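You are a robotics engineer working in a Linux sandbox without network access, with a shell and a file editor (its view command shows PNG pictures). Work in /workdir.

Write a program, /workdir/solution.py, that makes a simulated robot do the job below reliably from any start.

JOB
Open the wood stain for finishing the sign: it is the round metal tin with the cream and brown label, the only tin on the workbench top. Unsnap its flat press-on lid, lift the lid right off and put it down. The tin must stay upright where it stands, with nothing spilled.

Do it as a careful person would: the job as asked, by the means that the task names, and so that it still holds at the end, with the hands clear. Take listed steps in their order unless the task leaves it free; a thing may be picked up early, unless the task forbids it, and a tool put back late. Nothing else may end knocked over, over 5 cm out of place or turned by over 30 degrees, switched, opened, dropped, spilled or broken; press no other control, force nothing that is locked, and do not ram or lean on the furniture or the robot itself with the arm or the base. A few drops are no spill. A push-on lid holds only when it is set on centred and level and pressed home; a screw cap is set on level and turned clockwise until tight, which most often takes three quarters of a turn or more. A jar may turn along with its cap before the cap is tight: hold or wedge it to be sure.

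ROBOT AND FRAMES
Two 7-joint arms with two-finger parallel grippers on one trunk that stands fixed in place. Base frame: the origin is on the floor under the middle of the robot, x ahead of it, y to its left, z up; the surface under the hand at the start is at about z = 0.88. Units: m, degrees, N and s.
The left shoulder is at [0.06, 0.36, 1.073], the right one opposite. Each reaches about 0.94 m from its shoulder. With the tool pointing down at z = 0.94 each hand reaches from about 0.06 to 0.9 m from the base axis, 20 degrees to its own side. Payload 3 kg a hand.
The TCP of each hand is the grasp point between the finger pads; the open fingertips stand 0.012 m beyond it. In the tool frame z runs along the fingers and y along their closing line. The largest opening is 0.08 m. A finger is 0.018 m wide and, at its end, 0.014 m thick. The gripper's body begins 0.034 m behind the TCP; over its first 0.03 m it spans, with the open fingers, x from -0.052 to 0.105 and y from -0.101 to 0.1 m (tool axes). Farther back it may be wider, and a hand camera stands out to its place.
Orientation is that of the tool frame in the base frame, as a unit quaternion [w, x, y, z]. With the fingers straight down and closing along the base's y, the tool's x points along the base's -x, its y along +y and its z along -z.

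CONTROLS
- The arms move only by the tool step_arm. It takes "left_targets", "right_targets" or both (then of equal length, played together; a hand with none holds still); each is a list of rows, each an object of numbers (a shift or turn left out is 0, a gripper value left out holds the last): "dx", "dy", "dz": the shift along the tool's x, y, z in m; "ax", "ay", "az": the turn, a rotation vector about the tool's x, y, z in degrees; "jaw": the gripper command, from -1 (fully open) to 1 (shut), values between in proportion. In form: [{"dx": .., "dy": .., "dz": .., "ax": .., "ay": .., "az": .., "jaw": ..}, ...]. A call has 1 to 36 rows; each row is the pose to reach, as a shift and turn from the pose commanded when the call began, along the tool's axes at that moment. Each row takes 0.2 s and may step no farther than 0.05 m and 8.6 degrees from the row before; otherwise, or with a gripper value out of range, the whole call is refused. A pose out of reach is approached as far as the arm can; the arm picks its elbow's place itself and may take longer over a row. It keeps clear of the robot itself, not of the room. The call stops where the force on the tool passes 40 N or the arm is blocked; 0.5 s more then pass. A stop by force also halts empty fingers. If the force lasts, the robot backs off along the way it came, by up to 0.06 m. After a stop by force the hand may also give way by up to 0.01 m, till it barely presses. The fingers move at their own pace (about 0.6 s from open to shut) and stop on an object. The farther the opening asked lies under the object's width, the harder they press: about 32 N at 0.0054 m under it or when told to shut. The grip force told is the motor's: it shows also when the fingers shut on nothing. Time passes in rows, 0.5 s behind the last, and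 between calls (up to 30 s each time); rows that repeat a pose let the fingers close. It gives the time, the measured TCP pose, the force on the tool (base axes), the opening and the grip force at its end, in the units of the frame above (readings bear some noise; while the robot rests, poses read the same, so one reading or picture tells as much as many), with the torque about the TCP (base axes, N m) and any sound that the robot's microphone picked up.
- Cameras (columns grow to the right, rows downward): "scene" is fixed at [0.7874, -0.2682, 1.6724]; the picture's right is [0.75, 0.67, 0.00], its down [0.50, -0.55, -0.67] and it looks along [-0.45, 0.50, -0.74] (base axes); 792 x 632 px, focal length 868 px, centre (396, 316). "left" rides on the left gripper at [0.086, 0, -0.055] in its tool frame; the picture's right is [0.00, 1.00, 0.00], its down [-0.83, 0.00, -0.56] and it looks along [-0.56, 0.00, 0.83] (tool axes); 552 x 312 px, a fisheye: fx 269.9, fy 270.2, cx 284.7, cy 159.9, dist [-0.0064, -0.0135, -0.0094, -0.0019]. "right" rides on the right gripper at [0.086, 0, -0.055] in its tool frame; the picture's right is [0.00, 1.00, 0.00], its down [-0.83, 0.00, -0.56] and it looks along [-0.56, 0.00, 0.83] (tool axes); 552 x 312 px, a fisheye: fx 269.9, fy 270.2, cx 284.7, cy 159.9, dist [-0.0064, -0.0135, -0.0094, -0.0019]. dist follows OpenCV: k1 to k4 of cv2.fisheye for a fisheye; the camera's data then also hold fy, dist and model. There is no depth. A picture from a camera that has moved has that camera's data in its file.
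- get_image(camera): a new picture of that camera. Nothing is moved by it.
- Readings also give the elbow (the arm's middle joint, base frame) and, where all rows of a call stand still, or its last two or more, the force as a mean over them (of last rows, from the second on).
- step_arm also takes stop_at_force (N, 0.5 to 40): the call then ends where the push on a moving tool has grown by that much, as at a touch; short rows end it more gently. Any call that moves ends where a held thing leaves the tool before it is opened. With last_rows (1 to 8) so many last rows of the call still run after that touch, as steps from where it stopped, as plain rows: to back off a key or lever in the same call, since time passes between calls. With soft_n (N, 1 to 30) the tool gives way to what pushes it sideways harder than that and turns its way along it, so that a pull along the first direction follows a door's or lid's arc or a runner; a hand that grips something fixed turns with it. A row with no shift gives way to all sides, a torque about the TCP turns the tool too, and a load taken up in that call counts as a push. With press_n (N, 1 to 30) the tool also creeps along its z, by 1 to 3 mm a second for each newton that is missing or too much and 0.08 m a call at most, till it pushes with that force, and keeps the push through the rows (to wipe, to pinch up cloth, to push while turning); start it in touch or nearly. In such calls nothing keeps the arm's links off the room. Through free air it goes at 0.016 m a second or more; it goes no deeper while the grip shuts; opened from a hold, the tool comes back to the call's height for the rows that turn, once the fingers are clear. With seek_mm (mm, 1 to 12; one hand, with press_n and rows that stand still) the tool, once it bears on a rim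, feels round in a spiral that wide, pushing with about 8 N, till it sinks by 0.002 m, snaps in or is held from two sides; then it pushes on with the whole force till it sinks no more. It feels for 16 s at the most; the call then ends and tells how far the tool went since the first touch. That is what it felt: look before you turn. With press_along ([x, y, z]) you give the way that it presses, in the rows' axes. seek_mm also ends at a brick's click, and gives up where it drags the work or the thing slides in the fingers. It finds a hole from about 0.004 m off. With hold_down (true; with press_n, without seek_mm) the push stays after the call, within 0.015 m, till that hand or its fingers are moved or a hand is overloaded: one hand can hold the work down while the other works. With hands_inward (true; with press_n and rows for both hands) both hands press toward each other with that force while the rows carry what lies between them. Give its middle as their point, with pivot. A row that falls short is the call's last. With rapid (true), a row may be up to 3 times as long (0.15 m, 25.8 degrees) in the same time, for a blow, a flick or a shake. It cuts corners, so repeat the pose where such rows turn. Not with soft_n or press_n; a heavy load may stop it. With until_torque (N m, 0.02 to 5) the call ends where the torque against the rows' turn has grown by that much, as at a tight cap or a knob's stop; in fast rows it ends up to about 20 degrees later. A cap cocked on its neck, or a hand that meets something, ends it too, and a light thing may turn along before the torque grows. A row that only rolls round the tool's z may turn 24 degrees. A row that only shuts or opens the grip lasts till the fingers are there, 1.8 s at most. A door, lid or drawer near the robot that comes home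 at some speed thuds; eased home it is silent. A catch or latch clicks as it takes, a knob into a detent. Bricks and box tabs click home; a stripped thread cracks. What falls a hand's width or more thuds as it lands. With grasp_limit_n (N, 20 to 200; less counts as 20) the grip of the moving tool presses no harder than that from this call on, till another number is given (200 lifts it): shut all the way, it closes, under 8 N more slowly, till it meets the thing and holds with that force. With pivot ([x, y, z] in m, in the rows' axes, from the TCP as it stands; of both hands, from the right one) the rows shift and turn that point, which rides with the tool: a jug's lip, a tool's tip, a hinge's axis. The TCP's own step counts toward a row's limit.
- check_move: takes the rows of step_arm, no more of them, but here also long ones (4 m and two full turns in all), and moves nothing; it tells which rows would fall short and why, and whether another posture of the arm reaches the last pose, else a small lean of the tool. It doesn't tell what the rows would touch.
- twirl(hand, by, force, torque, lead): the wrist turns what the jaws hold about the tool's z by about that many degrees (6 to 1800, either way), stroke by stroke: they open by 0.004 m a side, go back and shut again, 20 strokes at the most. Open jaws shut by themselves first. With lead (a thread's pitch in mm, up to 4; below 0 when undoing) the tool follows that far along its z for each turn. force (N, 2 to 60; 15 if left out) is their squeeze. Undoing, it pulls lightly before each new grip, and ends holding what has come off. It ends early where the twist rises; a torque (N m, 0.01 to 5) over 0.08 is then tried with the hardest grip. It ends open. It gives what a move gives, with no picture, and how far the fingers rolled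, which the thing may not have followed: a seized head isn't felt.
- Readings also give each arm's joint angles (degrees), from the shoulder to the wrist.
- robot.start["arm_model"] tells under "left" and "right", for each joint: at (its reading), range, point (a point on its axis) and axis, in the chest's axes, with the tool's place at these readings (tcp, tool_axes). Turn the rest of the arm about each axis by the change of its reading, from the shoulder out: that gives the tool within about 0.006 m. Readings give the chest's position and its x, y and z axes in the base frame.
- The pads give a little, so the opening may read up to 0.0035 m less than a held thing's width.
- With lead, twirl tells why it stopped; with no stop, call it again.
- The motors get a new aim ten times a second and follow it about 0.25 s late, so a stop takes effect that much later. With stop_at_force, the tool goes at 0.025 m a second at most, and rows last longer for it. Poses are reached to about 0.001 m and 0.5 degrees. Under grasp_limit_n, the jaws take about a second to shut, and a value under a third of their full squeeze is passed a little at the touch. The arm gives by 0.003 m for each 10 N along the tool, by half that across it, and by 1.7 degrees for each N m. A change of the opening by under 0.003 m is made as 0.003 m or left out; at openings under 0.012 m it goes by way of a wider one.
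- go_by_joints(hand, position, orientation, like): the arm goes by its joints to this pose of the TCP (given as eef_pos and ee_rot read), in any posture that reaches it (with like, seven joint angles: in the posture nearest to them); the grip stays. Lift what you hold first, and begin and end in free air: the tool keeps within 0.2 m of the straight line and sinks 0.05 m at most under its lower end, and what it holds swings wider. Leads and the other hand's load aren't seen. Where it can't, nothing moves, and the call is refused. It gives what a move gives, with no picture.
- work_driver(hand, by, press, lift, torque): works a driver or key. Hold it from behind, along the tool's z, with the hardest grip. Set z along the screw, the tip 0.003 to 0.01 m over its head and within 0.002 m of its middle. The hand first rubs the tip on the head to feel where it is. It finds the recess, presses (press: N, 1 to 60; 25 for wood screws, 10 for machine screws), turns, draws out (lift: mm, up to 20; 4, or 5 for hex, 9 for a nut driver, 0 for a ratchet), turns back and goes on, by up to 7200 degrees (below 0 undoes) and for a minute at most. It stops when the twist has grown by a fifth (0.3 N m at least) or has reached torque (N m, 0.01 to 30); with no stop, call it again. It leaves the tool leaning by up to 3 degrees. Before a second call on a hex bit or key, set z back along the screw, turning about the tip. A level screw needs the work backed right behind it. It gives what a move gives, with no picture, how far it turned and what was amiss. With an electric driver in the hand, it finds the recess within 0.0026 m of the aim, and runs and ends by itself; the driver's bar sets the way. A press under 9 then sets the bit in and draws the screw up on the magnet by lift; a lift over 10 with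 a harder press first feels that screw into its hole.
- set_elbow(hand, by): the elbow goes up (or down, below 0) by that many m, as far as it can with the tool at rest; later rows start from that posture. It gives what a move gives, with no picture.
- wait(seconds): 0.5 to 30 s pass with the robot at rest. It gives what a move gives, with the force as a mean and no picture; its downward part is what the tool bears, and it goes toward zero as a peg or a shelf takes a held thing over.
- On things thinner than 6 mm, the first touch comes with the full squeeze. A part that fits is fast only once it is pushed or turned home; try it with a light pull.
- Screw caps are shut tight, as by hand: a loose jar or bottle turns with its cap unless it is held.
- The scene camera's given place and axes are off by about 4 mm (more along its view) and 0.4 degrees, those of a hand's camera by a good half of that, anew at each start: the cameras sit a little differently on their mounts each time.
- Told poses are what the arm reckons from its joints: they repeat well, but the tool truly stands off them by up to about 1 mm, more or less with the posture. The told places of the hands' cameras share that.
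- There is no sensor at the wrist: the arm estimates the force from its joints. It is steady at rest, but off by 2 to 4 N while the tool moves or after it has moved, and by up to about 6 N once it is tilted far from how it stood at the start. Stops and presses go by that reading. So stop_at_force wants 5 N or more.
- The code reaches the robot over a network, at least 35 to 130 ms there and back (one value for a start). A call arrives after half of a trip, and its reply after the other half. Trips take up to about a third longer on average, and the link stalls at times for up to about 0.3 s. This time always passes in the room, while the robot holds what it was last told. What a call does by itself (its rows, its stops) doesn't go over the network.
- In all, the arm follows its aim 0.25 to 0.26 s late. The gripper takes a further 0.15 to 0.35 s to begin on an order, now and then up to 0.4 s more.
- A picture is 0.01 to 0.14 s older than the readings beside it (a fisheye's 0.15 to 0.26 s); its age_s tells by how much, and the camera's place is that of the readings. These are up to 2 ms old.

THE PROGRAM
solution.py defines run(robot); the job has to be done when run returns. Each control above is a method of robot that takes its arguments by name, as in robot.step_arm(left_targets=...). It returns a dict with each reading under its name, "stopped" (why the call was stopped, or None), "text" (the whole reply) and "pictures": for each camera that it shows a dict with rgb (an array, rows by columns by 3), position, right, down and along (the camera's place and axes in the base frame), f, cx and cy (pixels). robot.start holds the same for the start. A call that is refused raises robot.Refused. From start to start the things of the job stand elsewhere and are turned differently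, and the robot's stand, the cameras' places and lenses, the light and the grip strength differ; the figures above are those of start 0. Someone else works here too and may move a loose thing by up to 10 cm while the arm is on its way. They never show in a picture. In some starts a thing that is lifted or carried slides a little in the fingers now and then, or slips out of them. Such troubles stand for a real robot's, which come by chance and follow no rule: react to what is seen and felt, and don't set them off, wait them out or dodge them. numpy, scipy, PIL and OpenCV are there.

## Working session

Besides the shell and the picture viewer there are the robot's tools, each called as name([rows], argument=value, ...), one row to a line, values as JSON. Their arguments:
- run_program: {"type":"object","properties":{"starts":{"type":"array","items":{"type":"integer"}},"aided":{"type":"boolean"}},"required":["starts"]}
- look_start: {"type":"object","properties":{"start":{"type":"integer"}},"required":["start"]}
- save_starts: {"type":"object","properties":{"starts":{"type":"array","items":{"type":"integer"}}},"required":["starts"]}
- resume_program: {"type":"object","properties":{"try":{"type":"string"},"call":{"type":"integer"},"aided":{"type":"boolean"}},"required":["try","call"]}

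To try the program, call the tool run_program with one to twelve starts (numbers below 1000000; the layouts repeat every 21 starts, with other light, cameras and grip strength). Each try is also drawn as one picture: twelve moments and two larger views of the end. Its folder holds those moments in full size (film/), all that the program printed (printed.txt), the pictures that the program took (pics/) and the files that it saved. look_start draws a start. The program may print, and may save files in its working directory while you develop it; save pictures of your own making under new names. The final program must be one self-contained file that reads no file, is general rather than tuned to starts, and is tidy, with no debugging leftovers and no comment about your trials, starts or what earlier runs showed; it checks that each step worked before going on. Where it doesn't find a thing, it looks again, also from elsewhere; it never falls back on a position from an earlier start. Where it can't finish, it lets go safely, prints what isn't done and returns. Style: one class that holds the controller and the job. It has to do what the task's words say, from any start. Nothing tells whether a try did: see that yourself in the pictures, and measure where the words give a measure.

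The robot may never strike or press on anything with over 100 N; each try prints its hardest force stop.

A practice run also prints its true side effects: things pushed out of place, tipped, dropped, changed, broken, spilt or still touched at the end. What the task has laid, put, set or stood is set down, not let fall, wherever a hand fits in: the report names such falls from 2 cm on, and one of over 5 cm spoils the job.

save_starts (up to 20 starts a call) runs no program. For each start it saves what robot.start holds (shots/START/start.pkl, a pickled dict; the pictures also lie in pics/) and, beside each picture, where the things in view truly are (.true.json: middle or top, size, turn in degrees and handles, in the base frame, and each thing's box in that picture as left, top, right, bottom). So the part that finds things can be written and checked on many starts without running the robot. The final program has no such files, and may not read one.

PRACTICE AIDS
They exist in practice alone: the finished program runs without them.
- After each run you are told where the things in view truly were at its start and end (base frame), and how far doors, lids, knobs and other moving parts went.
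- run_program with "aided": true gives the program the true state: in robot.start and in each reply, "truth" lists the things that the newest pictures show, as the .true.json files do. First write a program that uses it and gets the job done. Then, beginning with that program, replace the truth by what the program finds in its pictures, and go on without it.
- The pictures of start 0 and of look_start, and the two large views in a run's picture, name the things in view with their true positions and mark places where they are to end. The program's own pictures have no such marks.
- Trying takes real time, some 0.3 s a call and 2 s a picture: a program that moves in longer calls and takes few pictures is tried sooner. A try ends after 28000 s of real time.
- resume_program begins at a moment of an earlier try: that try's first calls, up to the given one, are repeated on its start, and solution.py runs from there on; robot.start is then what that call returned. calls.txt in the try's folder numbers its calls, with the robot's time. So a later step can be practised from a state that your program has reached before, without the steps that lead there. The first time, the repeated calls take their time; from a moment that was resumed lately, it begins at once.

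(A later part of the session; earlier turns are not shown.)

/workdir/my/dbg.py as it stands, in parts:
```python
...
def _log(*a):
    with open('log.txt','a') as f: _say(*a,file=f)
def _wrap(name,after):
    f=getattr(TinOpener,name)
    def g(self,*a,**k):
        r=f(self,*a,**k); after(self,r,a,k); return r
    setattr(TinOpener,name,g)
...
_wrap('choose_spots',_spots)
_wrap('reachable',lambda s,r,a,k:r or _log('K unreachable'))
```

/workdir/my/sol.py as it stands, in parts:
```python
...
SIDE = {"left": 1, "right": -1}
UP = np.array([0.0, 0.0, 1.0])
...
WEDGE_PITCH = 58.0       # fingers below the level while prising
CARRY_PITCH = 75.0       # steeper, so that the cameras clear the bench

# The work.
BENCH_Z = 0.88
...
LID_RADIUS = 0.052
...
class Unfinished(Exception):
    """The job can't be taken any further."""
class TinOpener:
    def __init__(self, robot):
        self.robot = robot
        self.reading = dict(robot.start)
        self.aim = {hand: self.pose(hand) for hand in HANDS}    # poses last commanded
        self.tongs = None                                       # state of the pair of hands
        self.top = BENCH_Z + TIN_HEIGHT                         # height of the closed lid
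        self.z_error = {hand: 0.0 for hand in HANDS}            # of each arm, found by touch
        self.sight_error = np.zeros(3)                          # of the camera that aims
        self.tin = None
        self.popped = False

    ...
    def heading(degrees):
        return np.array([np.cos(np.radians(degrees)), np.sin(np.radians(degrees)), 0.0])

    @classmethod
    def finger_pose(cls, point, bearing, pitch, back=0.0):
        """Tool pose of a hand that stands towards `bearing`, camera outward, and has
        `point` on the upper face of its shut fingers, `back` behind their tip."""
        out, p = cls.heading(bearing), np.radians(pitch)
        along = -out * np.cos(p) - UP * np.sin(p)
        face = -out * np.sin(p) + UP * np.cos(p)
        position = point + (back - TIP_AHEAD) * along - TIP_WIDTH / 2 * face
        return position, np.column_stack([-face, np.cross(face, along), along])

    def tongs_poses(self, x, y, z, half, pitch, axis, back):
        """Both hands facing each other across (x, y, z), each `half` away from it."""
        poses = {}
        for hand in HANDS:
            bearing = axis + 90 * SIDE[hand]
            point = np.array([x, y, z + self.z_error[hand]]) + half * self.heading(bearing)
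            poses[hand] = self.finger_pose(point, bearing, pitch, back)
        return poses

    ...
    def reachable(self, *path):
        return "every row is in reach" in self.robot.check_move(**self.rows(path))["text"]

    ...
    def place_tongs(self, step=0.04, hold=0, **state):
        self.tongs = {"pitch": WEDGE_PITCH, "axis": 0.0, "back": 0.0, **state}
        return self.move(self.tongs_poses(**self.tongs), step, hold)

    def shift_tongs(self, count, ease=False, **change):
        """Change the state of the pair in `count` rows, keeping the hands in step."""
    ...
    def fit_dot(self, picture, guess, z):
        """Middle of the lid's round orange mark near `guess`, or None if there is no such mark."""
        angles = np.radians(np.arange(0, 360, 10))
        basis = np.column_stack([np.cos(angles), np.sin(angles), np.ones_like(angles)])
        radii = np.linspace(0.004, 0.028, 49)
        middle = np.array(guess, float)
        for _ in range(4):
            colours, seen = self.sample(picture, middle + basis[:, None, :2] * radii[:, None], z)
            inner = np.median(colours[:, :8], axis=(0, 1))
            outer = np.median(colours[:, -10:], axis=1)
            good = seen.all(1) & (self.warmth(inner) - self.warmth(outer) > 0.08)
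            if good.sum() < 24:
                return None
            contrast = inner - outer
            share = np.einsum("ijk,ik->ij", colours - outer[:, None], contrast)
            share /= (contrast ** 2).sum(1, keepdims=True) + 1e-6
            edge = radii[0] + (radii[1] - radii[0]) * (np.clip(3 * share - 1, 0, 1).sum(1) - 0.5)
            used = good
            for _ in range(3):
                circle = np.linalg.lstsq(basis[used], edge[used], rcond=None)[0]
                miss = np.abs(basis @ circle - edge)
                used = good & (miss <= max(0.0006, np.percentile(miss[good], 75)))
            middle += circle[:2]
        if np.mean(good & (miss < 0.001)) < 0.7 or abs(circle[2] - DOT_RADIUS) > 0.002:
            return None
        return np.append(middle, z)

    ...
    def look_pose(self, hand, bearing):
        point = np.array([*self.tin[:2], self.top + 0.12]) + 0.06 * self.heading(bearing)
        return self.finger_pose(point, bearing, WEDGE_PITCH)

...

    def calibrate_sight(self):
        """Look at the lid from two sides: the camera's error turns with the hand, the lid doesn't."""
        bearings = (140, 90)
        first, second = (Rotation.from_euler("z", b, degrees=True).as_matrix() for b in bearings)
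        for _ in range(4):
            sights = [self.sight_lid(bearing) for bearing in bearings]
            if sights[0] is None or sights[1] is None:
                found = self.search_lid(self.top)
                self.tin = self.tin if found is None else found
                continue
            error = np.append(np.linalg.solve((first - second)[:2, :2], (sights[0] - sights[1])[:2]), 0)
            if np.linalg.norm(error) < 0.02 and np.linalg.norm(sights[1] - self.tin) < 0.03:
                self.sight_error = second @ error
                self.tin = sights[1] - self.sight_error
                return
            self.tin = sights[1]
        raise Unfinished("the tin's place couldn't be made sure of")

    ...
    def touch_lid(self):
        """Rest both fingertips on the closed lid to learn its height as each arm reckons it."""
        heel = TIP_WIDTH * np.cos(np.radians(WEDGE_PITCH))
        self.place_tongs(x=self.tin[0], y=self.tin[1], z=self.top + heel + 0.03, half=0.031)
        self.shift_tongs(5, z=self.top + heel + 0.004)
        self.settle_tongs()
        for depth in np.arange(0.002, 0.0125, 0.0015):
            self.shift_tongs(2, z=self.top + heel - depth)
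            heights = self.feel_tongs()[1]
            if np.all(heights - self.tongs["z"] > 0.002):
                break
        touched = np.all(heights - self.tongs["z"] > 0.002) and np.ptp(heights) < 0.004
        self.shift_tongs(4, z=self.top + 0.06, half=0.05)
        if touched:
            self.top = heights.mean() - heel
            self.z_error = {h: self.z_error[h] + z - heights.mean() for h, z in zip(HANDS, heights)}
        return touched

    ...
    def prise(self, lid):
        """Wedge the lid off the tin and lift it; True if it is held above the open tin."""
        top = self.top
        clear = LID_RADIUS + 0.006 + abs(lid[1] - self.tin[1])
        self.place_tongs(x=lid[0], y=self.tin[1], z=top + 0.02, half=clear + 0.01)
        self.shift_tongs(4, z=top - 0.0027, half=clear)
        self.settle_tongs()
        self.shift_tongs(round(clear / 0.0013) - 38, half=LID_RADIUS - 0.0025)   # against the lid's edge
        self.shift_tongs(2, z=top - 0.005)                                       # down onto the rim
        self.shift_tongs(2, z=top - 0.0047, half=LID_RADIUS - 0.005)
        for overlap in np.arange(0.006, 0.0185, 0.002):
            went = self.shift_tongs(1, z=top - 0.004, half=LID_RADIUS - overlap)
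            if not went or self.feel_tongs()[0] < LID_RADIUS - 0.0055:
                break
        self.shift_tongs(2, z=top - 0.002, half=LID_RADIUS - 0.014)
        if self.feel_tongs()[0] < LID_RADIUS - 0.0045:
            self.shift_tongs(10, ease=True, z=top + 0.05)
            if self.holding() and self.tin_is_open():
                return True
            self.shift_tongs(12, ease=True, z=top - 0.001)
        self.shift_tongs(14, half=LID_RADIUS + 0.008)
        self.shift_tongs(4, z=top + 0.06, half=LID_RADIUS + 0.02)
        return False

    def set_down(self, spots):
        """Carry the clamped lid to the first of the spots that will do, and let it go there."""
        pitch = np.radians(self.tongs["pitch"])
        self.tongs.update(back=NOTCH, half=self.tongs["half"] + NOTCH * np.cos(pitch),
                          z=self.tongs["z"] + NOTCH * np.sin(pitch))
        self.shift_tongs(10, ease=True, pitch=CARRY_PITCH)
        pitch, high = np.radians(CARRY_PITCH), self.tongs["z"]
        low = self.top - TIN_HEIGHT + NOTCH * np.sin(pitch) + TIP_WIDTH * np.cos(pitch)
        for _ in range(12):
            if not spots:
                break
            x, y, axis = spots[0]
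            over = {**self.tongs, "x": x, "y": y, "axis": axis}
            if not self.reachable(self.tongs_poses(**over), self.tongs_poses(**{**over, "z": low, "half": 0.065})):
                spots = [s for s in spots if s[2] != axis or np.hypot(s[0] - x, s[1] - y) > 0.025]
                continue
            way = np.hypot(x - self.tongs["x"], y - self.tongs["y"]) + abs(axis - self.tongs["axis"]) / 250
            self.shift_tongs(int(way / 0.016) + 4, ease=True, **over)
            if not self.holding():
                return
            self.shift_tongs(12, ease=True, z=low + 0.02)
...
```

```bash
cd /workdir; python3 - <<'EOF'
s=open('my/sol.py').read()
s=s.replace('''    def finger_pose(cls, point, bearing, pitch, back=0.0):
        """Tool pose of a hand that stands towards `bearing`, camera outward, and has
        `point` on the upper face of its shut fingers, `back` behind their tip."""
        out, p = cls.heading(bearing), np.radians(pitch)
        along = -out * np.cos(p) - UP * np.sin(p)
        face = -out * np.sin(p) + UP * np.cos(p)
''','''    def finger_pose(cls, point, bearing, pitch, back=0.0, lean=0.0):
        """Tool pose of a hand that stands towards `bearing`, camera outward, and has
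        `point` on the upper face of its shut fingers, `back` behind their tip.
        `lean` turns the hand within the plane of that face."""
        out, p = cls.heading(bearing), np.radians(pitch)
        face = -out * np.sin(p) + UP * np.cos(p)
        along = Rotation.from_rotvec(face * lean, degrees=True).apply(-out * np.cos(p) - UP * np.sin(p))
''')
s=s.replace("def tongs_poses(self, x, y, z, half, pitch, axis, back):","def tongs_poses(self, x, y, z, half, pitch=WEDGE_PITCH, axis=0.0, back=0.0, lean=0.0):")
s=s.replace("self.finger_pose(point, bearing, pitch, back)","self.finger_pose(point, bearing, pitch, back, lean * SIDE[hand])")
s=s.replace('''"back": 0.0, **state}''','''"back": 0.0, "lean": self.lean, **state}''')
s=s.replace("        self.tin = None\n","        self.lean = 0.0                                         # of the wrists towards the robot, for reach\n        self.tin = None\n")
s=s.replace("return self.finger_pose(point, bearing, WEDGE_PITCH)","return self.finger_pose(point, bearing, WEDGE_PITCH, lean=SIDE[hand] * (self.lean + 15))")
s=s.replace('''    def calibrate_sight(self):''','''    def choose_lean(self):
        """Lean the wrists towards the robot as little as lets both hands work at the tin."""
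        for self.lean in (0, 8, 11, 14, 17, 20, 24, 28):
            x, y = self.tin[0] + 0.015, self.tin[1]
            if self.reachable(self.tongs_poses(x, y, self.top + 0.02, 0.06, lean=self.lean),
                              self.tongs_poses(x, y, self.top, 0.035, lean=self.lean)):
                return
        raise Unfinished("the tin is out of reach")

    def calibrate_sight(self):''')
s=s.replace("""        for _ in range(3):
            self.calibrate_sight()""","""        for _ in range(3):
            self.choose_lean()
            self.calibrate_sight()""")
s=s.replace("""        self.shift_tongs(4, z=self.top + 0.06, half=0.05)""","""        self.shift_tongs(4, z=self.top + 0.05, half=0.05, lean=self.lean * 1.3)""")
s=s.replace("""        top = self.top
        clear = LID_RADIUS + 0.006 + abs(lid[1] - self.tin[1])
        self.place_tongs(x=lid[0], y""","""        top = self.top
        clear = LID_RADIUS + 0.006 + abs(lid[1] - self.tin[1])
        self.place_tongs(x=lid[0] + (AHEAD if self.lean else 0), y""")
s=s.replace("# The work.","AHEAD = 0.006\n\n# The work.")
s=s.replace("self.shift_tongs(10, ease=True, z=top + 0.05)","self.shift_tongs(10, ease=True, z=top + 0.05, x=self.tongs['x'] - 0.001 * self.lean)")
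s=s.replace("self.shift_tongs(12, ease=True, z=top - 0.001)","self.shift_tongs(12, ease=True, z=top - 0.001, x=self.tongs['x'] + 0.001 * self.lean)")
s=s.replace("""        self.shift_tongs(10, ease=True, pitch=CARRY_PITCH)
""","")
s=s.replace("""over = {**self.tongs, "x": x, "y": y, "axis": axis}""","""over = {**self.tongs, "x": x, "y": y, "axis": axis, "pitch": CARRY_PITCH, "lean": 0.0}""")
open('my/sol.py','w').write(s)
d=open('my/dbg.py').read()
d=d.replace("_wrap('reachable',lambda s,r,a,k:r or _log('K unreachable'))","_wrap('choose_lean',lambda s,r,a,k:s.lean and _log('K lean',s.lean))")
open('my/dbg.py','w').write(d)
EOF
cat my/sol.py my/dbg.py > solution.py; python3 -c "import solution"
```

```text
(no output)
```

run_program(starts=[17,38], aided=true)

```text
start 17: the program ran to its end; ended at 119 s after 91 calls; force stops 0; side effects: none; picture: runs/029_start17/film.png
truly, at the start (base frame, m): wood stain tin middle [0.866, 0.011, 0.938], turned -45.0 degrees; index card middle [0.559, -0.332, 0.881], turned -131.0 degrees; rubber stamp middle [0.658, -0.431, 0.919], turned -135.0 degrees; pencil middle [0.686, -0.12, 0.884], turned -123.0 degrees; steel parts dish middle [0.439, -0.495, 0.901], turned -45.0 degrees; paint brush middle [0.803, -0.152, 0.888], turned -140.0 degrees; lid middle [0.866, 0.011, 0.999], turned -45.0 degrees; right workbench drawer middle [0.663, -0.28, 0.759], slid to 0.0 (shut 0.0, open 0.385)
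truly, at the end (base frame, m): wood stain tin middle [0.867, 0.035, 0.938], turned -45.0 degrees; lid middle [0.867, 0.035, 0.999], turned -45.0 degrees; paint brush middle [0.803, -0.152, 0.888], turned -140.0 degrees; stirring rod middle [0.859, -0.208, 0.883], turned -130.0 degrees; double-sided sign middle [1.032, 0.13, 0.886], turned -133.0 degrees; pencil middle [0.686, -0.12, 0.884], turned -123.0 degrees; paper cup middle [0.923, -0.357, 0.936], turned -45.0 degrees; glue bottle middle [1.202, -0.183, 0.967], turned -135.0 degrees
truly, parts that move: right workbench drawer slides from 0 (shut) to 385 (open) mm: 0 at the start, 0 to 0 on the way, 0 at the end; kitchen scale tare button slides from 0 (shut) to 2 (open) mm: -0 at the start, -0 to -0 on the way, -0 at the end
Not done: the lid couldn't be taken off

start 38: the program ran to its end; ended at 123 s after 91 calls; force stops 0; side effects: none; picture: runs/029_start38/film.png
truly, at the start (base frame, m): wood stain tin middle [0.866, 0.011, 0.938], turned -45.0 degrees; index card middle [0.559, -0.332, 0.881], turned -131.0 degrees; lid middle [0.866, 0.011, 0.999], turned -45.0 degrees; pencil middle [0.686, -0.12, 0.884], turned -123.0 degrees; rubber stamp middle [0.658, -0.431, 0.919], turned -135.0 degrees; paint brush middle [0.803, -0.152, 0.888], turned -140.0 degrees
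truly, at the end (base frame, m): wood stain tin middle [0.876, 0.011, 0.938], turned -45.0 degrees; lid middle [0.867, 0.016, 0.999], turned -42.0 degrees; paint brush middle [0.803, -0.152, 0.888], turned -140.0 degrees; stirring rod middle [0.859, -0.209, 0.883], turned -130.0 degrees; double-sided sign middle [1.032, 0.13, 0.886], turned -133.0 degrees; pencil middle [0.686, -0.12, 0.884], turned -123.0 degrees; paper cup middle [0.923, -0.357, 0.936], turned -45.0 degrees; glue bottle middle [1.202, -0.184, 0.967], turned -135.0 degrees; index card middle [0.559, -0.332, 0.881], turned -131.0 degrees; rubber stamp middle [0.658, -0.431, 0.919], turned -135.0 degrees
truly, parts that move: kitchen scale tare button slides from 0 (shut) to 2 (open) mm: -0 at the start, -0 to -0 on the way, -0 at the end
Not done: the lid couldn't be taken off
```

```bash
cd /workdir; for d in runs/029*; do echo $d; cut -c1-120 $d/log.txt | head -48; done
```

```text
runs/029_start17
K lean 14
K cal err [ 0.1 -0.4] bias [-3.2  4.7]
  cmd h31.0 z13.0 | h31.5 z[13.  13.6] H-0 
  cmd h31.0 z13.0 | h30.3 z[13.  12.4] H1 
  cmd h31.0 z7.0 | h30.5 z[11.5 10.1] H0 
  cmd h50.0 z50.0 | h50.1 z[50.6 49.5] H-1 
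K touch True top 1002.8 dz 0.7
K spot 1369 [ 555. -210.  -30.]
K loc err [-1.8  4.9] lid-tin [0. 0. 0.] tilt 0 tin [0.866, 0.011]
  cmd h58.0 z-2.7 | h57.9 z[-2.5 -3.5] H-0 
  cmd h58.0 z-2.7 | h57.9 z[-2.5 -2.1] H-1 
  cmd h49.5 z-2.7 | h52.4 z[-2.7 -1.4] H5 
  cmd h49.5 z-5.0 | h52.5 z[-2.7 -1.4] H5 
  cmd h47.0 z-4.7 | h52.1 z[-2.7 -1.4] H8 
  cmd h46.0 z-4.0 | h52.0 z[-2.8 -1.4] H10 
  cmd h44.0 z-4.0 | h51.8 z[-2.7 -1.3] H13 
  cmd h42.0 z-4.0 | h51.7 z[-2.8 -1.3] H15 
  cmd h40.0 z-4.0 | h51.4 z[-2.7 -1.2] H18 
  cmd h38.0 z-4.0 | h51.3 z[-2.7 -1.4] H21 
  cmd h36.0 z-4.0 | h51.1 z[-2.7 -1.3] H23 
  cmd h34.0 z-4.0 | h51.0 z[-2.6 -1.1] H27 
  cmd h38.0 z-2.0 | h50.9 z[-2.7 -1.2] H20 
  cmd h60.0 z-2.0 | h59.7 z[-1.8 -1.4] H-1 
  cmd h72.0 z60.0 | h71.9 z[60.  60.1] H-0 
K prise False popped False lid-tin [0. 0. 0.] tilt 0 tin [0.866, 0.017]
K loc err [-0.9  4.5] lid-tin [0. 0. 0.] tilt 0 tin [0.866, 0.017]
  cmd h58.0 z-2.7 | h57.5 z[-2.2 -2.5] H1 
  cmd h58.0 z-2.7 | h58.0 z[-3.1 -2.1] H1 
  cmd h49.5 z-2.7 | h52.8 z[-2.9 -1.6] H6 
  cmd h49.5 z-5.0 | h52.6 z[-3.  -1.6] H6 
  cmd h47.0 z-4.7 | h52.3 z[-4.4 -1.8] H9 
  cmd h46.0 z-4.0 | h52.2 z[-3.9 -1.7] H11 
  cmd h44.0 z-4.0 | h51.9 z[-3.8 -1.7] H13 
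  cmd h42.0 z-4.0 | h51.8 z[-3.5 -1.6] H16 
  cmd h40.0 z-4.0 | h51.6 z[-3.7 -1.7] H19 
  cmd h38.0 z-4.0 | h51.5 z[-3.7 -1.7] H21 
  cmd h36.0 z-4.0 | h51.6 z[-3.6 -1.4] H24 
  cmd h34.0 z-4.0 | h51.5 z[-3.6 -1.5] H27 
  cmd h38.0 z-2.0 | h51.5 z[-3.1 -1.5] H22 
  cmd h60.0 z-2.0 | h60.3 z[-1.8 -1.4] H-0 
  cmd h72.0 z60.0 | h72.4 z[59.2 60.6] H-1 
K prise False popped False lid-tin [0. 0. 0.] tilt 0 tin [0.867, 0.023]
K loc err [-1.8  4.9] lid-tin [0. 0. 0.] tilt 0 tin [0.867, 0.023]
  cmd h58.0 z-2.7 | h58.6 z[-3.  -2.7] H1 
  cmd h58.0 z-2.7 | h57.9 z[-2.9 -2.2] H0 
  cmd h49.5 z-2.7 | h52.6 z[-3.  -1.9] H5 
  cmd h49.5 z-5.0 | h52.6 z[-3.1 -1.9] H5 
  cmd h47.0 z-4.7 | h52.2 z[-4.1 -1.8] H9 
runs/029_start38
K lean 14
K cal err [ 0.2 -0.4] bias [-0.7  7.5]
  cmd h31.0 z13.0 | h31.2 z[13.2 12.7] H-0 
  cmd h31.0 z13.0 | h30.7 z[12.8 12.7] H-0 
  cmd h31.0 z7.0 | h30.3 z[10.1 11. ] H0 
  cmd h50.0 z50.0 | h49.7 z[49.7 50.2] H-0 
K touch True top 1002.5 dz -0.4
K spot 1213 [ 570. -195.    0.]
K loc err [0.1 1. ] lid-tin [0. 0. 0.] tilt 0 tin [0.866, 0.011]
  cmd h58.0 z-2.7 | h57.9 z[-3.2 -2.6] H1 
  cmd h58.0 z-2.7 | h58.0 z[-2.2 -2.5] H-0 
  cmd h49.5 z-2.7 | h53.5 z[-2.  -2.6] H7 
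  cmd h49.5 z-5.0 | h53.5 z[-2.1 -3.1] H7 
  cmd h47.0 z-4.7 | h53.3 z[-2.4 -3.2] H10 
  cmd h46.0 z-4.0 | h53.2 z[-2.2 -3.1] H11 
  cmd h44.0 z-4.0 | h53.0 z[-2.2 -2.6] H14 
  cmd h42.0 z-4.0 | h52.9 z[-2.1 -2.3] H18 
  cmd h40.0 z-4.0 | h52.9 z[-2.1 -2.3] H21 
  cmd h38.0 z-4.0 | h52.8 z[-2.  -2.3] H24 
  cmd h36.0 z-4.0 | h52.7 z[-2.  -2.5] H27 
  cmd h34.0 z-4.0 | h52.9 z[-1.7 -2.6] H30 
  cmd h38.0 z-2.0 | h52.9 z[-1.5 -2.5] H24 
  cmd h60.0 z-2.0 | h59.7 z[-1.8 -1.9] H0 
  cmd h72.0 z60.0 | h71.7 z[60.3 60. ] H-0 
K prise False popped False lid-tin [0. 0. 0.] tilt 0 tin [0.868, 0.012]
K loc err [0.2 0.9] lid-tin [0. 0. 0.] tilt 0 tin [0.868, 0.012]
  cmd h58.0 z-2.7 | h58.0 z[-2.  -2.6] H0 
  cmd h58.0 z-2.7 | h58.1 z[-3.1 -2.6] H1 
  cmd h49.5 z-2.7 | h53.5 z[-2.2 -2.5] H7 
  cmd h49.5 z-5.0 | h53.5 z[-2.1 -2.4] H7 
  cmd h47.0 z-4.7 | h53.3 z[-2.6 -2.9] H11 
  cmd h46.0 z-4.0 | h53.2 z[-2.3 -2.7] H13 
  cmd h44.0 z-4.0 | h53.0 z[-2.6 -2.6] H15 
  cmd h42.0 z-4.0 | h53.1 z[-2.2 -2.2] H18 
  cmd h40.0 z-4.0 | h53.0 z[-2.2 -2.3] H21 
  cmd h38.0 z-4.0 | h53.0 z[-2.1 -2.3] H24 
  cmd h36.0 z-4.0 | h52.7 z[-2.2 -2.5] H27 
  cmd h34.0 z-4.0 | h52.8 z[-2.3 -2.2] H31 
  cmd h38.0 z-2.0 | h52.8 z[-2.2 -2.2] H25 
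  cmd h60.0 z-2.0 | h59.9 z[-2.2 -1.7] H0 
  cmd h72.0 z60.0 | h71.7 z[60.1 59.8] H0 
K prise False popped False lid-tin [0. 0. 0.] tilt 0 tin [0.871, 0.013]
K loc err [-0.9  0.7] lid-tin [0. 0. 0.] tilt 0 tin [0.871, 0.013]
  cmd h58.0 z-2.7 | h57.7 z[-2.3 -2.1] H-0 
  cmd h58.0 z-2.7 | h58.2 z[-3.  -2.9] H-0 
  cmd h49.5 z-2.7 | h53.7 z[-3.  -2.3] H8 
  cmd h49.5 z-5.0 | h53.8 z[-3.  -3.7] H8 
  cmd h47.0 z-4.7 | h53.6 z[-3.  -3.7] H11 
```

```bash
cd /workdir && cat my/sol.py
```

```text
"""Open the tin of wood stain and lay its lid on the bench.

The lid is wider than a gripper opens, so the two hands work as one pair of tongs:
the shut fingertips come in from opposite sides as wedges, seat on the tin's rim,
prise the lid up, keep it clamped between them and set it down on bare bench.
"""
import cv2
import numpy as np
from scipy.spatial.transform import Rotation

HANDS = ("left", "right")
SIDE = {"left": 1, "right": -1}
UP = np.array([0.0, 0.0, 1.0])

# The robot (m, degrees).
SHOULDER = np.array([0.06, 0.36, 1.073])
TIP_AHEAD = 0.012        # fingertip beyond the TCP
TIP_WIDTH = 0.017        # of the pad, along the tool's x
NOTCH = 0.0158           # from the fingertip back to where the lid's edge lodges
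WEDGE_PITCH = 58.0       # fingers below the level while prising
CARRY_PITCH = 75.0       # steeper, so that the cameras clear the bench

AHEAD = 0.006

# The work.
BENCH_Z = 0.88
TIN_HEIGHT = 0.121       # with its lid
TIN_RADIUS = 0.053
LID_RADIUS = 0.052
LID_THICKNESS = 0.0035
DOT_RADIUS = 0.0158      # the orange mark in the middle of the lid

# The plan of the bench on which things are looked for.
CELL = 0.0025
PLAN = np.stack(np.meshgrid(np.arange(0.25, 1.1, CELL), np.arange(-0.75, 0.75, CELL), indexing="ij"), -1)


class Unfinished(Exception):
    """The job can't be taken any further."""


class TinOpener:
    def __init__(self, robot):
        self.robot = robot
        self.reading = dict(robot.start)
        self.aim = {hand: self.pose(hand) for hand in HANDS}    # poses last commanded
        self.tongs = None                                       # state of the pair of hands
        self.top = BENCH_Z + TIN_HEIGHT                         # height of the closed lid
        self.z_error = {hand: 0.0 for hand in HANDS}            # of each arm, found by touch
        self.sight_error = np.zeros(3)                          # of the camera that aims
        self.lean = 0.0                                         # of the wrists towards the robot, for reach
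        self.tin = None
        self.popped = False

    # ------------------------------------------------------------------ geometry

    @staticmethod
    def heading(degrees):
        return np.array([np.cos(np.radians(degrees)), np.sin(np.radians(degrees)), 0.0])

    @classmethod
    def finger_pose(cls, point, bearing, pitch, back=0.0, lean=0.0):
        """Tool pose of a hand that stands towards `bearing`, camera outward, and has
        `point` on the upper face of its shut fingers, `back` behind their tip.
        `lean` turns the hand within the plane of that face."""
        out, p = cls.heading(bearing), np.radians(pitch)
        face = -out * np.sin(p) + UP * np.cos(p)
        along = Rotation.from_rotvec(face * lean, degrees=True).apply(-out * np.cos(p) - UP * np.sin(p))
        position = point + (back - TIP_AHEAD) * along - TIP_WIDTH / 2 * face
        return position, np.column_stack([-face, np.cross(face, along), along])

    def tongs_poses(self, x, y, z, half, pitch=WEDGE_PITCH, axis=0.0, back=0.0, lean=0.0):
        """Both hands facing each other across (x, y, z), each `half` away from it."""
        poses = {}
        for hand in HANDS:
            bearing = axis + 90 * SIDE[hand]
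            point = np.array([x, y, z + self.z_error[hand]]) + half * self.heading(bearing)
            poses[hand] = self.finger_pose(point, bearing, pitch, back, lean * SIDE[hand])
        return poses

    # ------------------------------------------------------------------ arm control

    def note(self, reply):
        self.reading.update(reply)
        self.popped |= any("heard" in line and "pop" in line for line in reply["text"].splitlines())
        return reply

    def pose(self, hand):
        w, x, y, z = self.reading[hand + "_ee_rot"]
        return np.array(self.reading[hand + "_eef_pos"], float), Rotation.from_quat([x, y, z, w]).as_matrix()

    def rows(self, path):
        """Arguments of step_arm or check_move for a list of {hand: pose}."""
        targets = {}
        for hand in path[0]:
            origin, axes = self.aim[hand]
            targets[hand + "_targets"] = []
            for poses in path:
                position, rotation = poses[hand]
                shift = axes.T @ (position - origin)
                turn = Rotation.from_matrix(axes.T @ rotation).as_rotvec(degrees=True)
                row = dict(zip(("dx", "dy", "dz", "ax", "ay", "az"), map(float, [*shift, *turn])), jaw=1.0)
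                targets[hand + "_targets"].append(row)
        return targets

    def reachable(self, *path):
        return "every row is in reach" in self.robot.check_move(**self.rows(path))["text"]

    def play(self, path, **options):
        """Follow a list of {hand: pose}; False if the arms were stopped on the way."""
        for first in range(0, len(path), 36):
            part = path[first:first + 36]
            if self.note(self.robot.step_arm(**self.rows(part), **options))["stopped"]:
                self.aim.update({hand: self.pose(hand) for hand in part[0]})
                return False
            self.aim.update(part[-1])
        return True

    def move(self, goals, step=0.04, hold=0, **options):
        """Take the hands named in `goals` straight to these poses."""
        turns = {h: Rotation.from_matrix(self.aim[h][1].T @ goals[h][1]).as_rotvec() for h in goals}
        count = int(max(max(np.linalg.norm(goals[h][0] - self.aim[h][0]) / step,
                            np.degrees(np.linalg.norm(turns[h])) / 7.5) for h in goals)) + 1
        path = [{h: (self.aim[h][0] + t * (goals[h][0] - self.aim[h][0]),
                     self.aim[h][1] @ Rotation.from_rotvec(t * turns[h]).as_matrix()) for h in goals}
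                for t in np.arange(1, count + 1) / count]
        return self.play(path + [goals] * hold, **options)

    def place_tongs(self, step=0.04, hold=0, **state):
        self.tongs = {"pitch": WEDGE_PITCH, "axis": 0.0, "back": 0.0, "lean": self.lean, **state}
        return self.move(self.tongs_poses(**self.tongs), step, hold)

    def shift_tongs(self, count, ease=False, **change):
        """Change the state of the pair in `count` rows, keeping the hands in step."""
        old, self.tongs = self.tongs, {**self.tongs, **change}
        times = np.arange(1, count + 1) / count
        if ease:
            times = (1 - np.cos(np.pi * times)) / 2
        return self.play([self.tongs_poses(**{k: old[k] + t * (self.tongs[k] - old[k]) for k in old})
                          for t in [*times, 1.0]])

    def settle_tongs(self):
        """In free air, take out what the hands miss their poses by."""
        self.aim = {hand: self.pose(hand) for hand in HANDS}
        self.shift_tongs(1)

    def feel_tongs(self):
        """Measured half opening, height of each hand and squeeze of the pair."""
        local = np.array([-TIP_WIDTH / 2, 0, TIP_AHEAD - self.tongs["back"]])
        left, right = (position + rotation @ local for position, rotation in map(self.pose, HANDS))
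        across = self.heading(self.tongs["axis"] + 90)
        force = np.subtract(self.reading["left_ft_force"], self.reading["right_ft_force"])
        heights = np.array([left[2] - self.z_error["left"], right[2] - self.z_error["right"]])
        return (left - right) @ across / 2, heights, force @ across / 2

    # ------------------------------------------------------------------ seeing

    def picture(self, camera):
        return self.note(self.robot.get_image(camera=camera))["pictures"][camera]

    @staticmethod
    def sample(picture, points, z):
        """Colours at a grid of (x, y) points at height z, and which of them are in view."""
        rays = np.dstack([points, np.full(points.shape[:2], z)]) - picture["position"]
        x, y, depth = (rays @ np.array(picture[axis]) for axis in ("right", "down", "along"))
        if "fish" in str(picture.get("model")):
            radius = np.hypot(x, y) + 1e-12
            angle = np.arctan2(radius, depth)
            scale = angle * np.polyval([*picture["dist"][::-1], 1], angle ** 2) / radius
            seen = angle < 1.0
        else:
            scale, seen = 1 / np.maximum(depth, 1e-3), depth > 0.01
        u = picture["cx"] + picture["f"] * x * scale
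        v = picture["cy"] + picture.get("fy", picture["f"]) * y * scale
        rows, columns = picture["rgb"].shape[:2]
        seen &= (u >= 0) & (u <= columns - 1) & (v >= 0) & (v <= rows - 1)
        colours = cv2.remap(picture["rgb"].astype(np.float32), u.astype(np.float32), v.astype(np.float32),
                            cv2.INTER_LINEAR)
        return colours, seen

    @staticmethod
    def warmth(colours):
        return (colours[..., 0] - colours[..., 2]) / (colours[..., 0] + colours[..., 2] + 30)

    def fit_dot(self, picture, guess, z):
        """Middle of the lid's round orange mark near `guess`, or None if there is no such mark."""
        angles = np.radians(np.arange(0, 360, 10))
        basis = np.column_stack([np.cos(angles), np.sin(angles), np.ones_like(angles)])
        radii = np.linspace(0.004, 0.028, 49)
        middle = np.array(guess, float)
        for _ in range(4):
            colours, seen = self.sample(picture, middle + basis[:, None, :2] * radii[:, None], z)
            inner = np.median(colours[:, :8], axis=(0, 1))
            outer = np.median(colours[:, -10:], axis=1)
            good = seen.all(1) & (self.warmth(inner) - self.warmth(outer) > 0.08)
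            if good.sum() < 24:
                return None
            contrast = inner - outer
            share = np.einsum("ijk,ik->ij", colours - outer[:, None], contrast)
            share /= (contrast ** 2).sum(1, keepdims=True) + 1e-6
            edge = radii[0] + (radii[1] - radii[0]) * (np.clip(3 * share - 1, 0, 1).sum(1) - 0.5)
            used = good
            for _ in range(3):
                circle = np.linalg.lstsq(basis[used], edge[used], rcond=None)[0]
                miss = np.abs(basis @ circle - edge)
                used = good & (miss <= max(0.0006, np.percentile(miss[good], 75)))
            middle += circle[:2]
        if np.mean(good & (miss < 0.001)) < 0.7 or abs(circle[2] - DOT_RADIUS) > 0.002:
            return None
        return np.append(middle, z)

    def find_lid(self, picture, z):
        """Middle of the lid if the picture shows it lying level at height z, else None."""
        colours, seen = self.sample(picture, PLAN, z)
        warmth = cv2.GaussianBlur(self.warmth(colours), (0, 0), 1.2)

        def ring(image, radius, count):
            return [np.roll(image, np.round(self.heading(a)[:2] * radius / CELL).astype(int), (0, 1))
                    for a in np.arange(count) * 360 / count]

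        inner = np.min(ring(np.where(seen, warmth, 0), 0.008, 8), axis=0)
        outer = np.sort(ring(np.where(seen, warmth, 1), 0.027, 12), axis=0)
        score = inner - outer[-2] - 0.5 * np.abs(outer[6])
        for _ in range(5):
            best = PLAN[np.unravel_index(np.argmax(score), score.shape)]
            if score.max() < 0.05:
                break
            middle = self.fit_dot(picture, best, z)
            if middle is not None:
                return middle
            score[np.linalg.norm(PLAN - best, axis=-1) < 0.025] = -1
        return None

    @staticmethod
    def disc(radius):
        size = 2 * round(radius / CELL) + 1
        return cv2.getStructuringElement(cv2.MORPH_ELLIPSE, (size, size))

    def bench_view(self, picture):
        """One picture laid onto the bench: log colours relative to the bare wood, cells
        that are plainly something else, cells that are pale (paper, or only glare), cells seen."""
        bench = self.top - TIN_HEIGHT
        colours, seen = self.sample(picture, PLAN, bench + 0.003)
        eye = np.array(picture["position"])
        height = eye[2] - bench
        seen &= np.linalg.norm(PLAN - eye[:2], axis=-1) < 2.2 * height
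        for rise in np.linspace(0, TIN_HEIGHT, 12):
            spread = height / max(height - rise, 0.02)
            shadow = eye[:2] + (self.tin[:2] - eye[:2]) * spread
            seen &= np.linalg.norm(PLAN - shadow, axis=-1) > (TIN_RADIUS + 0.009) * spread
        seen = cv2.erode(seen.astype(np.uint8), self.disc(0.005)) > 0
        log = np.log(cv2.GaussianBlur(colours, (0, 0), 0.8) + 8)
        wood = seen & (log[..., 0] - log[..., 2] > 0.15) & (colours[..., 1] < 235)
        if wood.sum() < 500:
            return log * 0, seen & False, seen | True, seen & False
        wood &= log.mean(-1) > np.percentile(log.mean(-1)[wood], 95) - 0.45
        log -= np.median(log[wood], axis=0)
        light, red = log.mean(-1), log[..., 0] - log[..., 1]
        yellow = cv2.GaussianBlur(log[..., 1] - log[..., 2], (0, 0), 1)
        lines = cv2.morphologyEx(log[..., 1], cv2.MORPH_BLACKHAT, self.disc(0.0125))
        marked = ((yellow > 0.095) | (red > 0.1) | (lines > 0.18) | (np.hypot(*np.gradient(light)) > 0.07)
                  | (light < -0.55) | ((yellow < -0.1) & (light < -0.15)))
        return log, marked & seen, (yellow < -0.14) | ~seen, seen

    def map_bench(self, pictures):
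        """Cells of bare bench, and cells where something tall may stand."""
        log, marked, pale, seen = map(np.array, zip(*map(self.bench_view, pictures)))
        busy = cv2.morphologyEx((marked.any(0) | pale.all(0)).astype(np.uint8), cv2.MORPH_CLOSE, self.disc(0.005))
        regions = cv2.connectedComponents(1 - busy, connectivity=4)[1]
        woody = (busy == 0) & (seen & (np.abs(log).max(-1) < 0.15)).any(0)
        if not woody.any():
            return woody, woody
        bare = regions == np.argmax(np.bincount(regions[woody]))
        outline = cv2.convexHull(cv2.findNonZero(bare.astype(np.uint8)))
        dark = (seen & (log.min(-1) < -0.5)).any(0) & (cv2.fillConvexPoly(busy * 0, outline, 1) > 0)
        spread = np.where(seen[..., None], log, -9).max(0) - np.where(seen[..., None], log, 9).min(0)
        shifting = (spread.max(-1) > 0.35) | (seen.sum(0) < 2)
        tall = cv2.morphologyEx((dark & shifting).astype(np.uint8), cv2.MORPH_OPEN, self.disc(0.0075))
        return bare, (cv2.dilate(tall, self.disc(0.035)) > 0) & dark

    def rank_spots(self, bare, tall):
        """Places (x, y, axis of the pair) where the lid and both hands fit, best first."""
        room, headroom = (cv2.distanceTransform(m.astype(np.uint8), cv2.DIST_L2, 5) * CELL for m in (bare, ~tall))

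        def least(field, points):
            cells = np.clip(np.round((points - PLAN[0, 0]) / CELL).astype(int), 0, np.array(field.shape) - 1)
            return field[cells[..., 0], cells[..., 1]].min(1)

        def lack(have, want):
            return np.maximum(1 - have / want, 0) ** 2

        # Outlines of the hands and of the fingertips, along and across the pair's axis.
        hand = [(r, t) for r in np.linspace(0.02, 0.125, 5) for t in np.linspace(-0.1, 0.1, 9)]
        hand += [(r, t) for r in (0.145, 0.17, 0.19) for t in (-0.035, 0, 0.035)]
        hands = np.vstack([hand, np.negative(hand)])
        tips = np.array([(r, t) for r in (-0.075, 0.075) for t in (-0.014, 0.014)])

        fits = room[::2, ::2] > LID_RADIUS - 0.004
        places, margin = PLAN[::2, ::2][fits], room[::2, ::2][fits] - LID_RADIUS
        ranked = []
        for axis in range(-60, 61, 15):
            basis = np.array([self.heading(axis + 90)[:2], self.heading(axis)[:2]])
            outline = places[:, None] + hands @ basis
            to_tin = np.linalg.norm(outline - self.tin[:2], axis=-1).min(1) - TIN_RADIUS
            stretch = np.max([np.linalg.norm(places + SIDE[h] * 0.115 * basis[0] - SHOULDER[:2] * [1, SIDE[h]], axis=1)
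                              for h in HANDS], axis=0)
            cost = (4 * lack(margin, 0.025) + 10 * lack(least(headroom, outline), 0.035) + 8 * lack(to_tin, 0.05)
                    + 2 * lack(least(room, places[:, None] + tips @ basis), 0.012) + (axis / 60) ** 2
                    + (np.maximum(places[:, 0] - 0.6, 0) / 0.07) ** 2
                    + np.linalg.norm(places - self.tin[:2], axis=1) / 0.3)
            usable = (to_tin > 0.025) & (stretch < 0.775)
            ranked += [(c, *place, axis) for c, place in zip(cost[usable], places[usable])]
        return [spot[1:] for spot in sorted(ranked)]

    # ------------------------------------------------------------------ finding the work

    def overlook(self, left_y, right_y, x=0.48):
        """Both hands high above the bench's near side, pointing down; their two pictures."""
        down = np.diag([-1.0, 1.0, -1.0])
        self.move({hand: (np.array([x, y, self.top + 0.21]), down) for hand, y in zip(HANDS, (left_y, right_y))},
                  hold=1)
        return [self.picture(hand) for hand in HANDS]

    def search_lid(self, z):
        """Look for the lid at height z, from several places."""
        for view in ((0.2, -0.2, 0.48), (0.35, 0.05, 0.6), (-0.05, -0.35, 0.6)):
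            for picture in self.overlook(*view) + [self.picture("scene")]:
                lid = self.find_lid(picture, z)
                if lid is not None:
                    return lid
        return None

    def find_tin(self):
        for camera in ("scene", *HANDS):
            self.tin = self.find_lid(self.robot.start["pictures"][camera], self.top)
            if self.tin is not None:
                return
        self.tin = self.search_lid(self.top)
        if self.tin is None:
            raise Unfinished("the tin wasn't found")

    def look_pose(self, hand, bearing):
        point = np.array([*self.tin[:2], self.top + 0.12]) + 0.06 * self.heading(bearing)
        return self.finger_pose(point, bearing, WEDGE_PITCH, lean=SIDE[hand] * (self.lean + 15))

    def sight_lid(self, bearing):
        """Where the left camera sees the lid from this side of the tin."""
        self.move({"left": self.look_pose("left", bearing), "right": self.look_pose("right", -90)}, hold=2)
        return self.find_lid(self.picture("left"), self.top)

    def choose_lean(self):
        """Lean the wrists towards the robot as little as lets both hands work at the tin."""
        for self.lean in (0, 8, 11, 14, 17, 20, 24, 28):
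            x, y = self.tin[0] + 0.015, self.tin[1]
            if self.reachable(self.tongs_poses(x, y, self.top + 0.02, 0.06, lean=self.lean),
                              self.tongs_poses(x, y, self.top, 0.035, lean=self.lean)):
                return
        raise Unfinished("the tin is out of reach")

    def calibrate_sight(self):
        """Look at the lid from two sides: the camera's error turns with the hand, the lid doesn't."""
        bearings = (140, 90)
        first, second = (Rotation.from_euler("z", b, degrees=True).as_matrix() for b in bearings)
        for _ in range(4):
            sights = [self.sight_lid(bearing) for bearing in bearings]
            if sights[0] is None or sights[1] is None:
                found = self.search_lid(self.top)
                self.tin = self.tin if found is None else found
                continue
            error = np.append(np.linalg.solve((first - second)[:2, :2], (sights[0] - sights[1])[:2]), 0)
            if np.linalg.norm(error) < 0.02 and np.linalg.norm(sights[1] - self.tin) < 0.03:
                self.sight_error = second @ error
                self.tin = sights[1] - self.sight_error
                return
            self.tin = sights[1]
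        raise Unfinished("the tin's place couldn't be made sure of")

    def locate_lid(self):
        """The exact place of the lid on top of the tin, or None if it isn't seen there."""
        lid = self.sight_lid(90)
        return None if lid is None else lid - self.sight_error

    def touch_lid(self):
        """Rest both fingertips on the closed lid to learn its height as each arm reckons it."""
        heel = TIP_WIDTH * np.cos(np.radians(WEDGE_PITCH))
        self.place_tongs(x=self.tin[0], y=self.tin[1], z=self.top + heel + 0.03, half=0.031)
        self.shift_tongs(5, z=self.top + heel + 0.004)
        self.settle_tongs()
        for depth in np.arange(0.002, 0.0125, 0.0015):
            self.shift_tongs(2, z=self.top + heel - depth)
            heights = self.feel_tongs()[1]
            if np.all(heights - self.tongs["z"] > 0.002):
                break
        touched = np.all(heights - self.tongs["z"] > 0.002) and np.ptp(heights) < 0.004
        self.shift_tongs(4, z=self.top + 0.05, half=0.05, lean=self.lean * 1.3)
        if touched:
            self.top = heights.mean() - heel
            self.z_error = {h: self.z_error[h] + z - heights.mean() for h, z in zip(HANDS, heights)}
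        return touched

    def choose_spots(self):
        """Survey the bench and list places for the lid that the arms can reach."""
        pictures = self.overlook(0.35, 0.07) + self.overlook(-0.07, -0.35)
        self.overlook_maps = self.map_bench(pictures)
        return self.rank_spots(*self.overlook_maps)

    # ------------------------------------------------------------------ the job

    def holding(self):
        half, _, squeeze = self.feel_tongs()
        return half - self.tongs["half"] > 0.0015 and squeeze > 4

    def tin_is_open(self):
        """Whether the stain shows where the lid was."""
        offsets = np.stack(np.meshgrid(*[np.linspace(-0.025, 0.025, 11)] * 2), -1)
        colours, _ = self.sample(self.picture("left"), self.tin[:2] + offsets, self.top - LID_THICKNESS)
        self.open_look = (np.median(self.warmth(colours)), np.median(colours[..., 1]))
        return np.mean((self.warmth(colours) > 0.15) & (colours[..., 1] < 110)) > 0.5

    def prise(self, lid):
        """Wedge the lid off the tin and lift it; True if it is held above the open tin."""
        top = self.top
        clear = LID_RADIUS + 0.006 + abs(lid[1] - self.tin[1])
        self.place_tongs(x=lid[0] + (AHEAD if self.lean else 0), y=self.tin[1], z=top + 0.02, half=clear + 0.01)
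        self.shift_tongs(4, z=top - 0.0027, half=clear)
        self.settle_tongs()
        self.shift_tongs(round(clear / 0.0013) - 38, half=LID_RADIUS - 0.0025)   # against the lid's edge
        self.shift_tongs(2, z=top - 0.005)                                       # down onto the rim
        self.shift_tongs(2, z=top - 0.0047, half=LID_RADIUS - 0.005)
        for overlap in np.arange(0.006, 0.0185, 0.002):
            went = self.shift_tongs(1, z=top - 0.004, half=LID_RADIUS - overlap)
            if not went or self.feel_tongs()[0] < LID_RADIUS - 0.0055:
                break
        self.shift_tongs(2, z=top - 0.002, half=LID_RADIUS - 0.014)
        if self.feel_tongs()[0] < LID_RADIUS - 0.0045:
            self.shift_tongs(10, ease=True, z=top + 0.05, x=self.tongs['x'] - 0.001 * self.lean)
            if self.holding() and self.tin_is_open():
                return True
            self.shift_tongs(12, ease=True, z=top - 0.001, x=self.tongs['x'] + 0.001 * self.lean)
        self.shift_tongs(14, half=LID_RADIUS + 0.008)
        self.shift_tongs(4, z=top + 0.06, half=LID_RADIUS + 0.02)
        return False

    def set_down(self, spots):
        """Carry the clamped lid to the first of the spots that will do, and let it go there."""
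        pitch = np.radians(self.tongs["pitch"])
        self.tongs.update(back=NOTCH, half=self.tongs["half"] + NOTCH * np.cos(pitch),
                          z=self.tongs["z"] + NOTCH * np.sin(pitch))
        pitch, high = np.radians(CARRY_PITCH), self.tongs["z"]
        low = self.top - TIN_HEIGHT + NOTCH * np.sin(pitch) + TIP_WIDTH * np.cos(pitch)
        for _ in range(12):
            if not spots:
                break
            x, y, axis = spots[0]
            over = {**self.tongs, "x": x, "y": y, "axis": axis, "pitch": CARRY_PITCH, "lean": 0.0}
            if not self.reachable(self.tongs_poses(**over), self.tongs_poses(**{**over, "z": low, "half": 0.065})):
                spots = [s for s in spots if s[2] != axis or np.hypot(s[0] - x, s[1] - y) > 0.025]
                continue
            way = np.hypot(x - self.tongs["x"], y - self.tongs["y"]) + abs(axis - self.tongs["axis"]) / 250
            self.shift_tongs(int(way / 0.016) + 4, ease=True, **over)
            if not self.holding():
                return
            self.shift_tongs(12, ease=True, z=low + 0.02)
            for gap in (0.01, 0.001):
                self.shift_tongs(3, z=low + gap)
                blocked = self.feel_tongs()[1].mean() - self.tongs["z"] > 0.003
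                if blocked:
                    break
            if not blocked:
                self.shift_tongs(3, z=low - 0.0005, half=LID_RADIUS - 0.001)
                self.shift_tongs(18, half=LID_RADIUS + 0.006)
                self.shift_tongs(3, z=low + 0.003, half=LID_RADIUS + 0.011)
                self.shift_tongs(8, z=high)
                return
            self.shift_tongs(12, ease=True, z=high)
            spots = [s for s in spots if np.hypot(s[0] - x, s[1] - y) > 0.05]
        raise Unfinished("no free place for the lid was found")

    def run(self):
        self.find_tin()
        for _ in range(3):
            self.choose_lean()
            self.calibrate_sight()
            if self.touch_lid():
                break
        else:
            raise Unfinished("the lid couldn't be felt")
        spots = self.choose_spots()
        for _ in range(4):
            lid = self.locate_lid()
            if lid is None:
                raise Unfinished("the lid isn't on the tin")
            if not self.popped:
                self.tin = lid
            if self.prise(lid):
                break
        else:
            raise Unfinished("the lid couldn't be taken off")
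        self.set_down(spots)
        lid = self.find_lid(self.picture("left"), self.top - TIN_HEIGHT + LID_THICKNESS)
        print("The tin is open and its lid lies on the bench." if lid is not None else "lid not seen")


def run(robot):
    try:
        TinOpener(robot).run()
    except Unfinished as reason:
        print("Not done:", reason)
```

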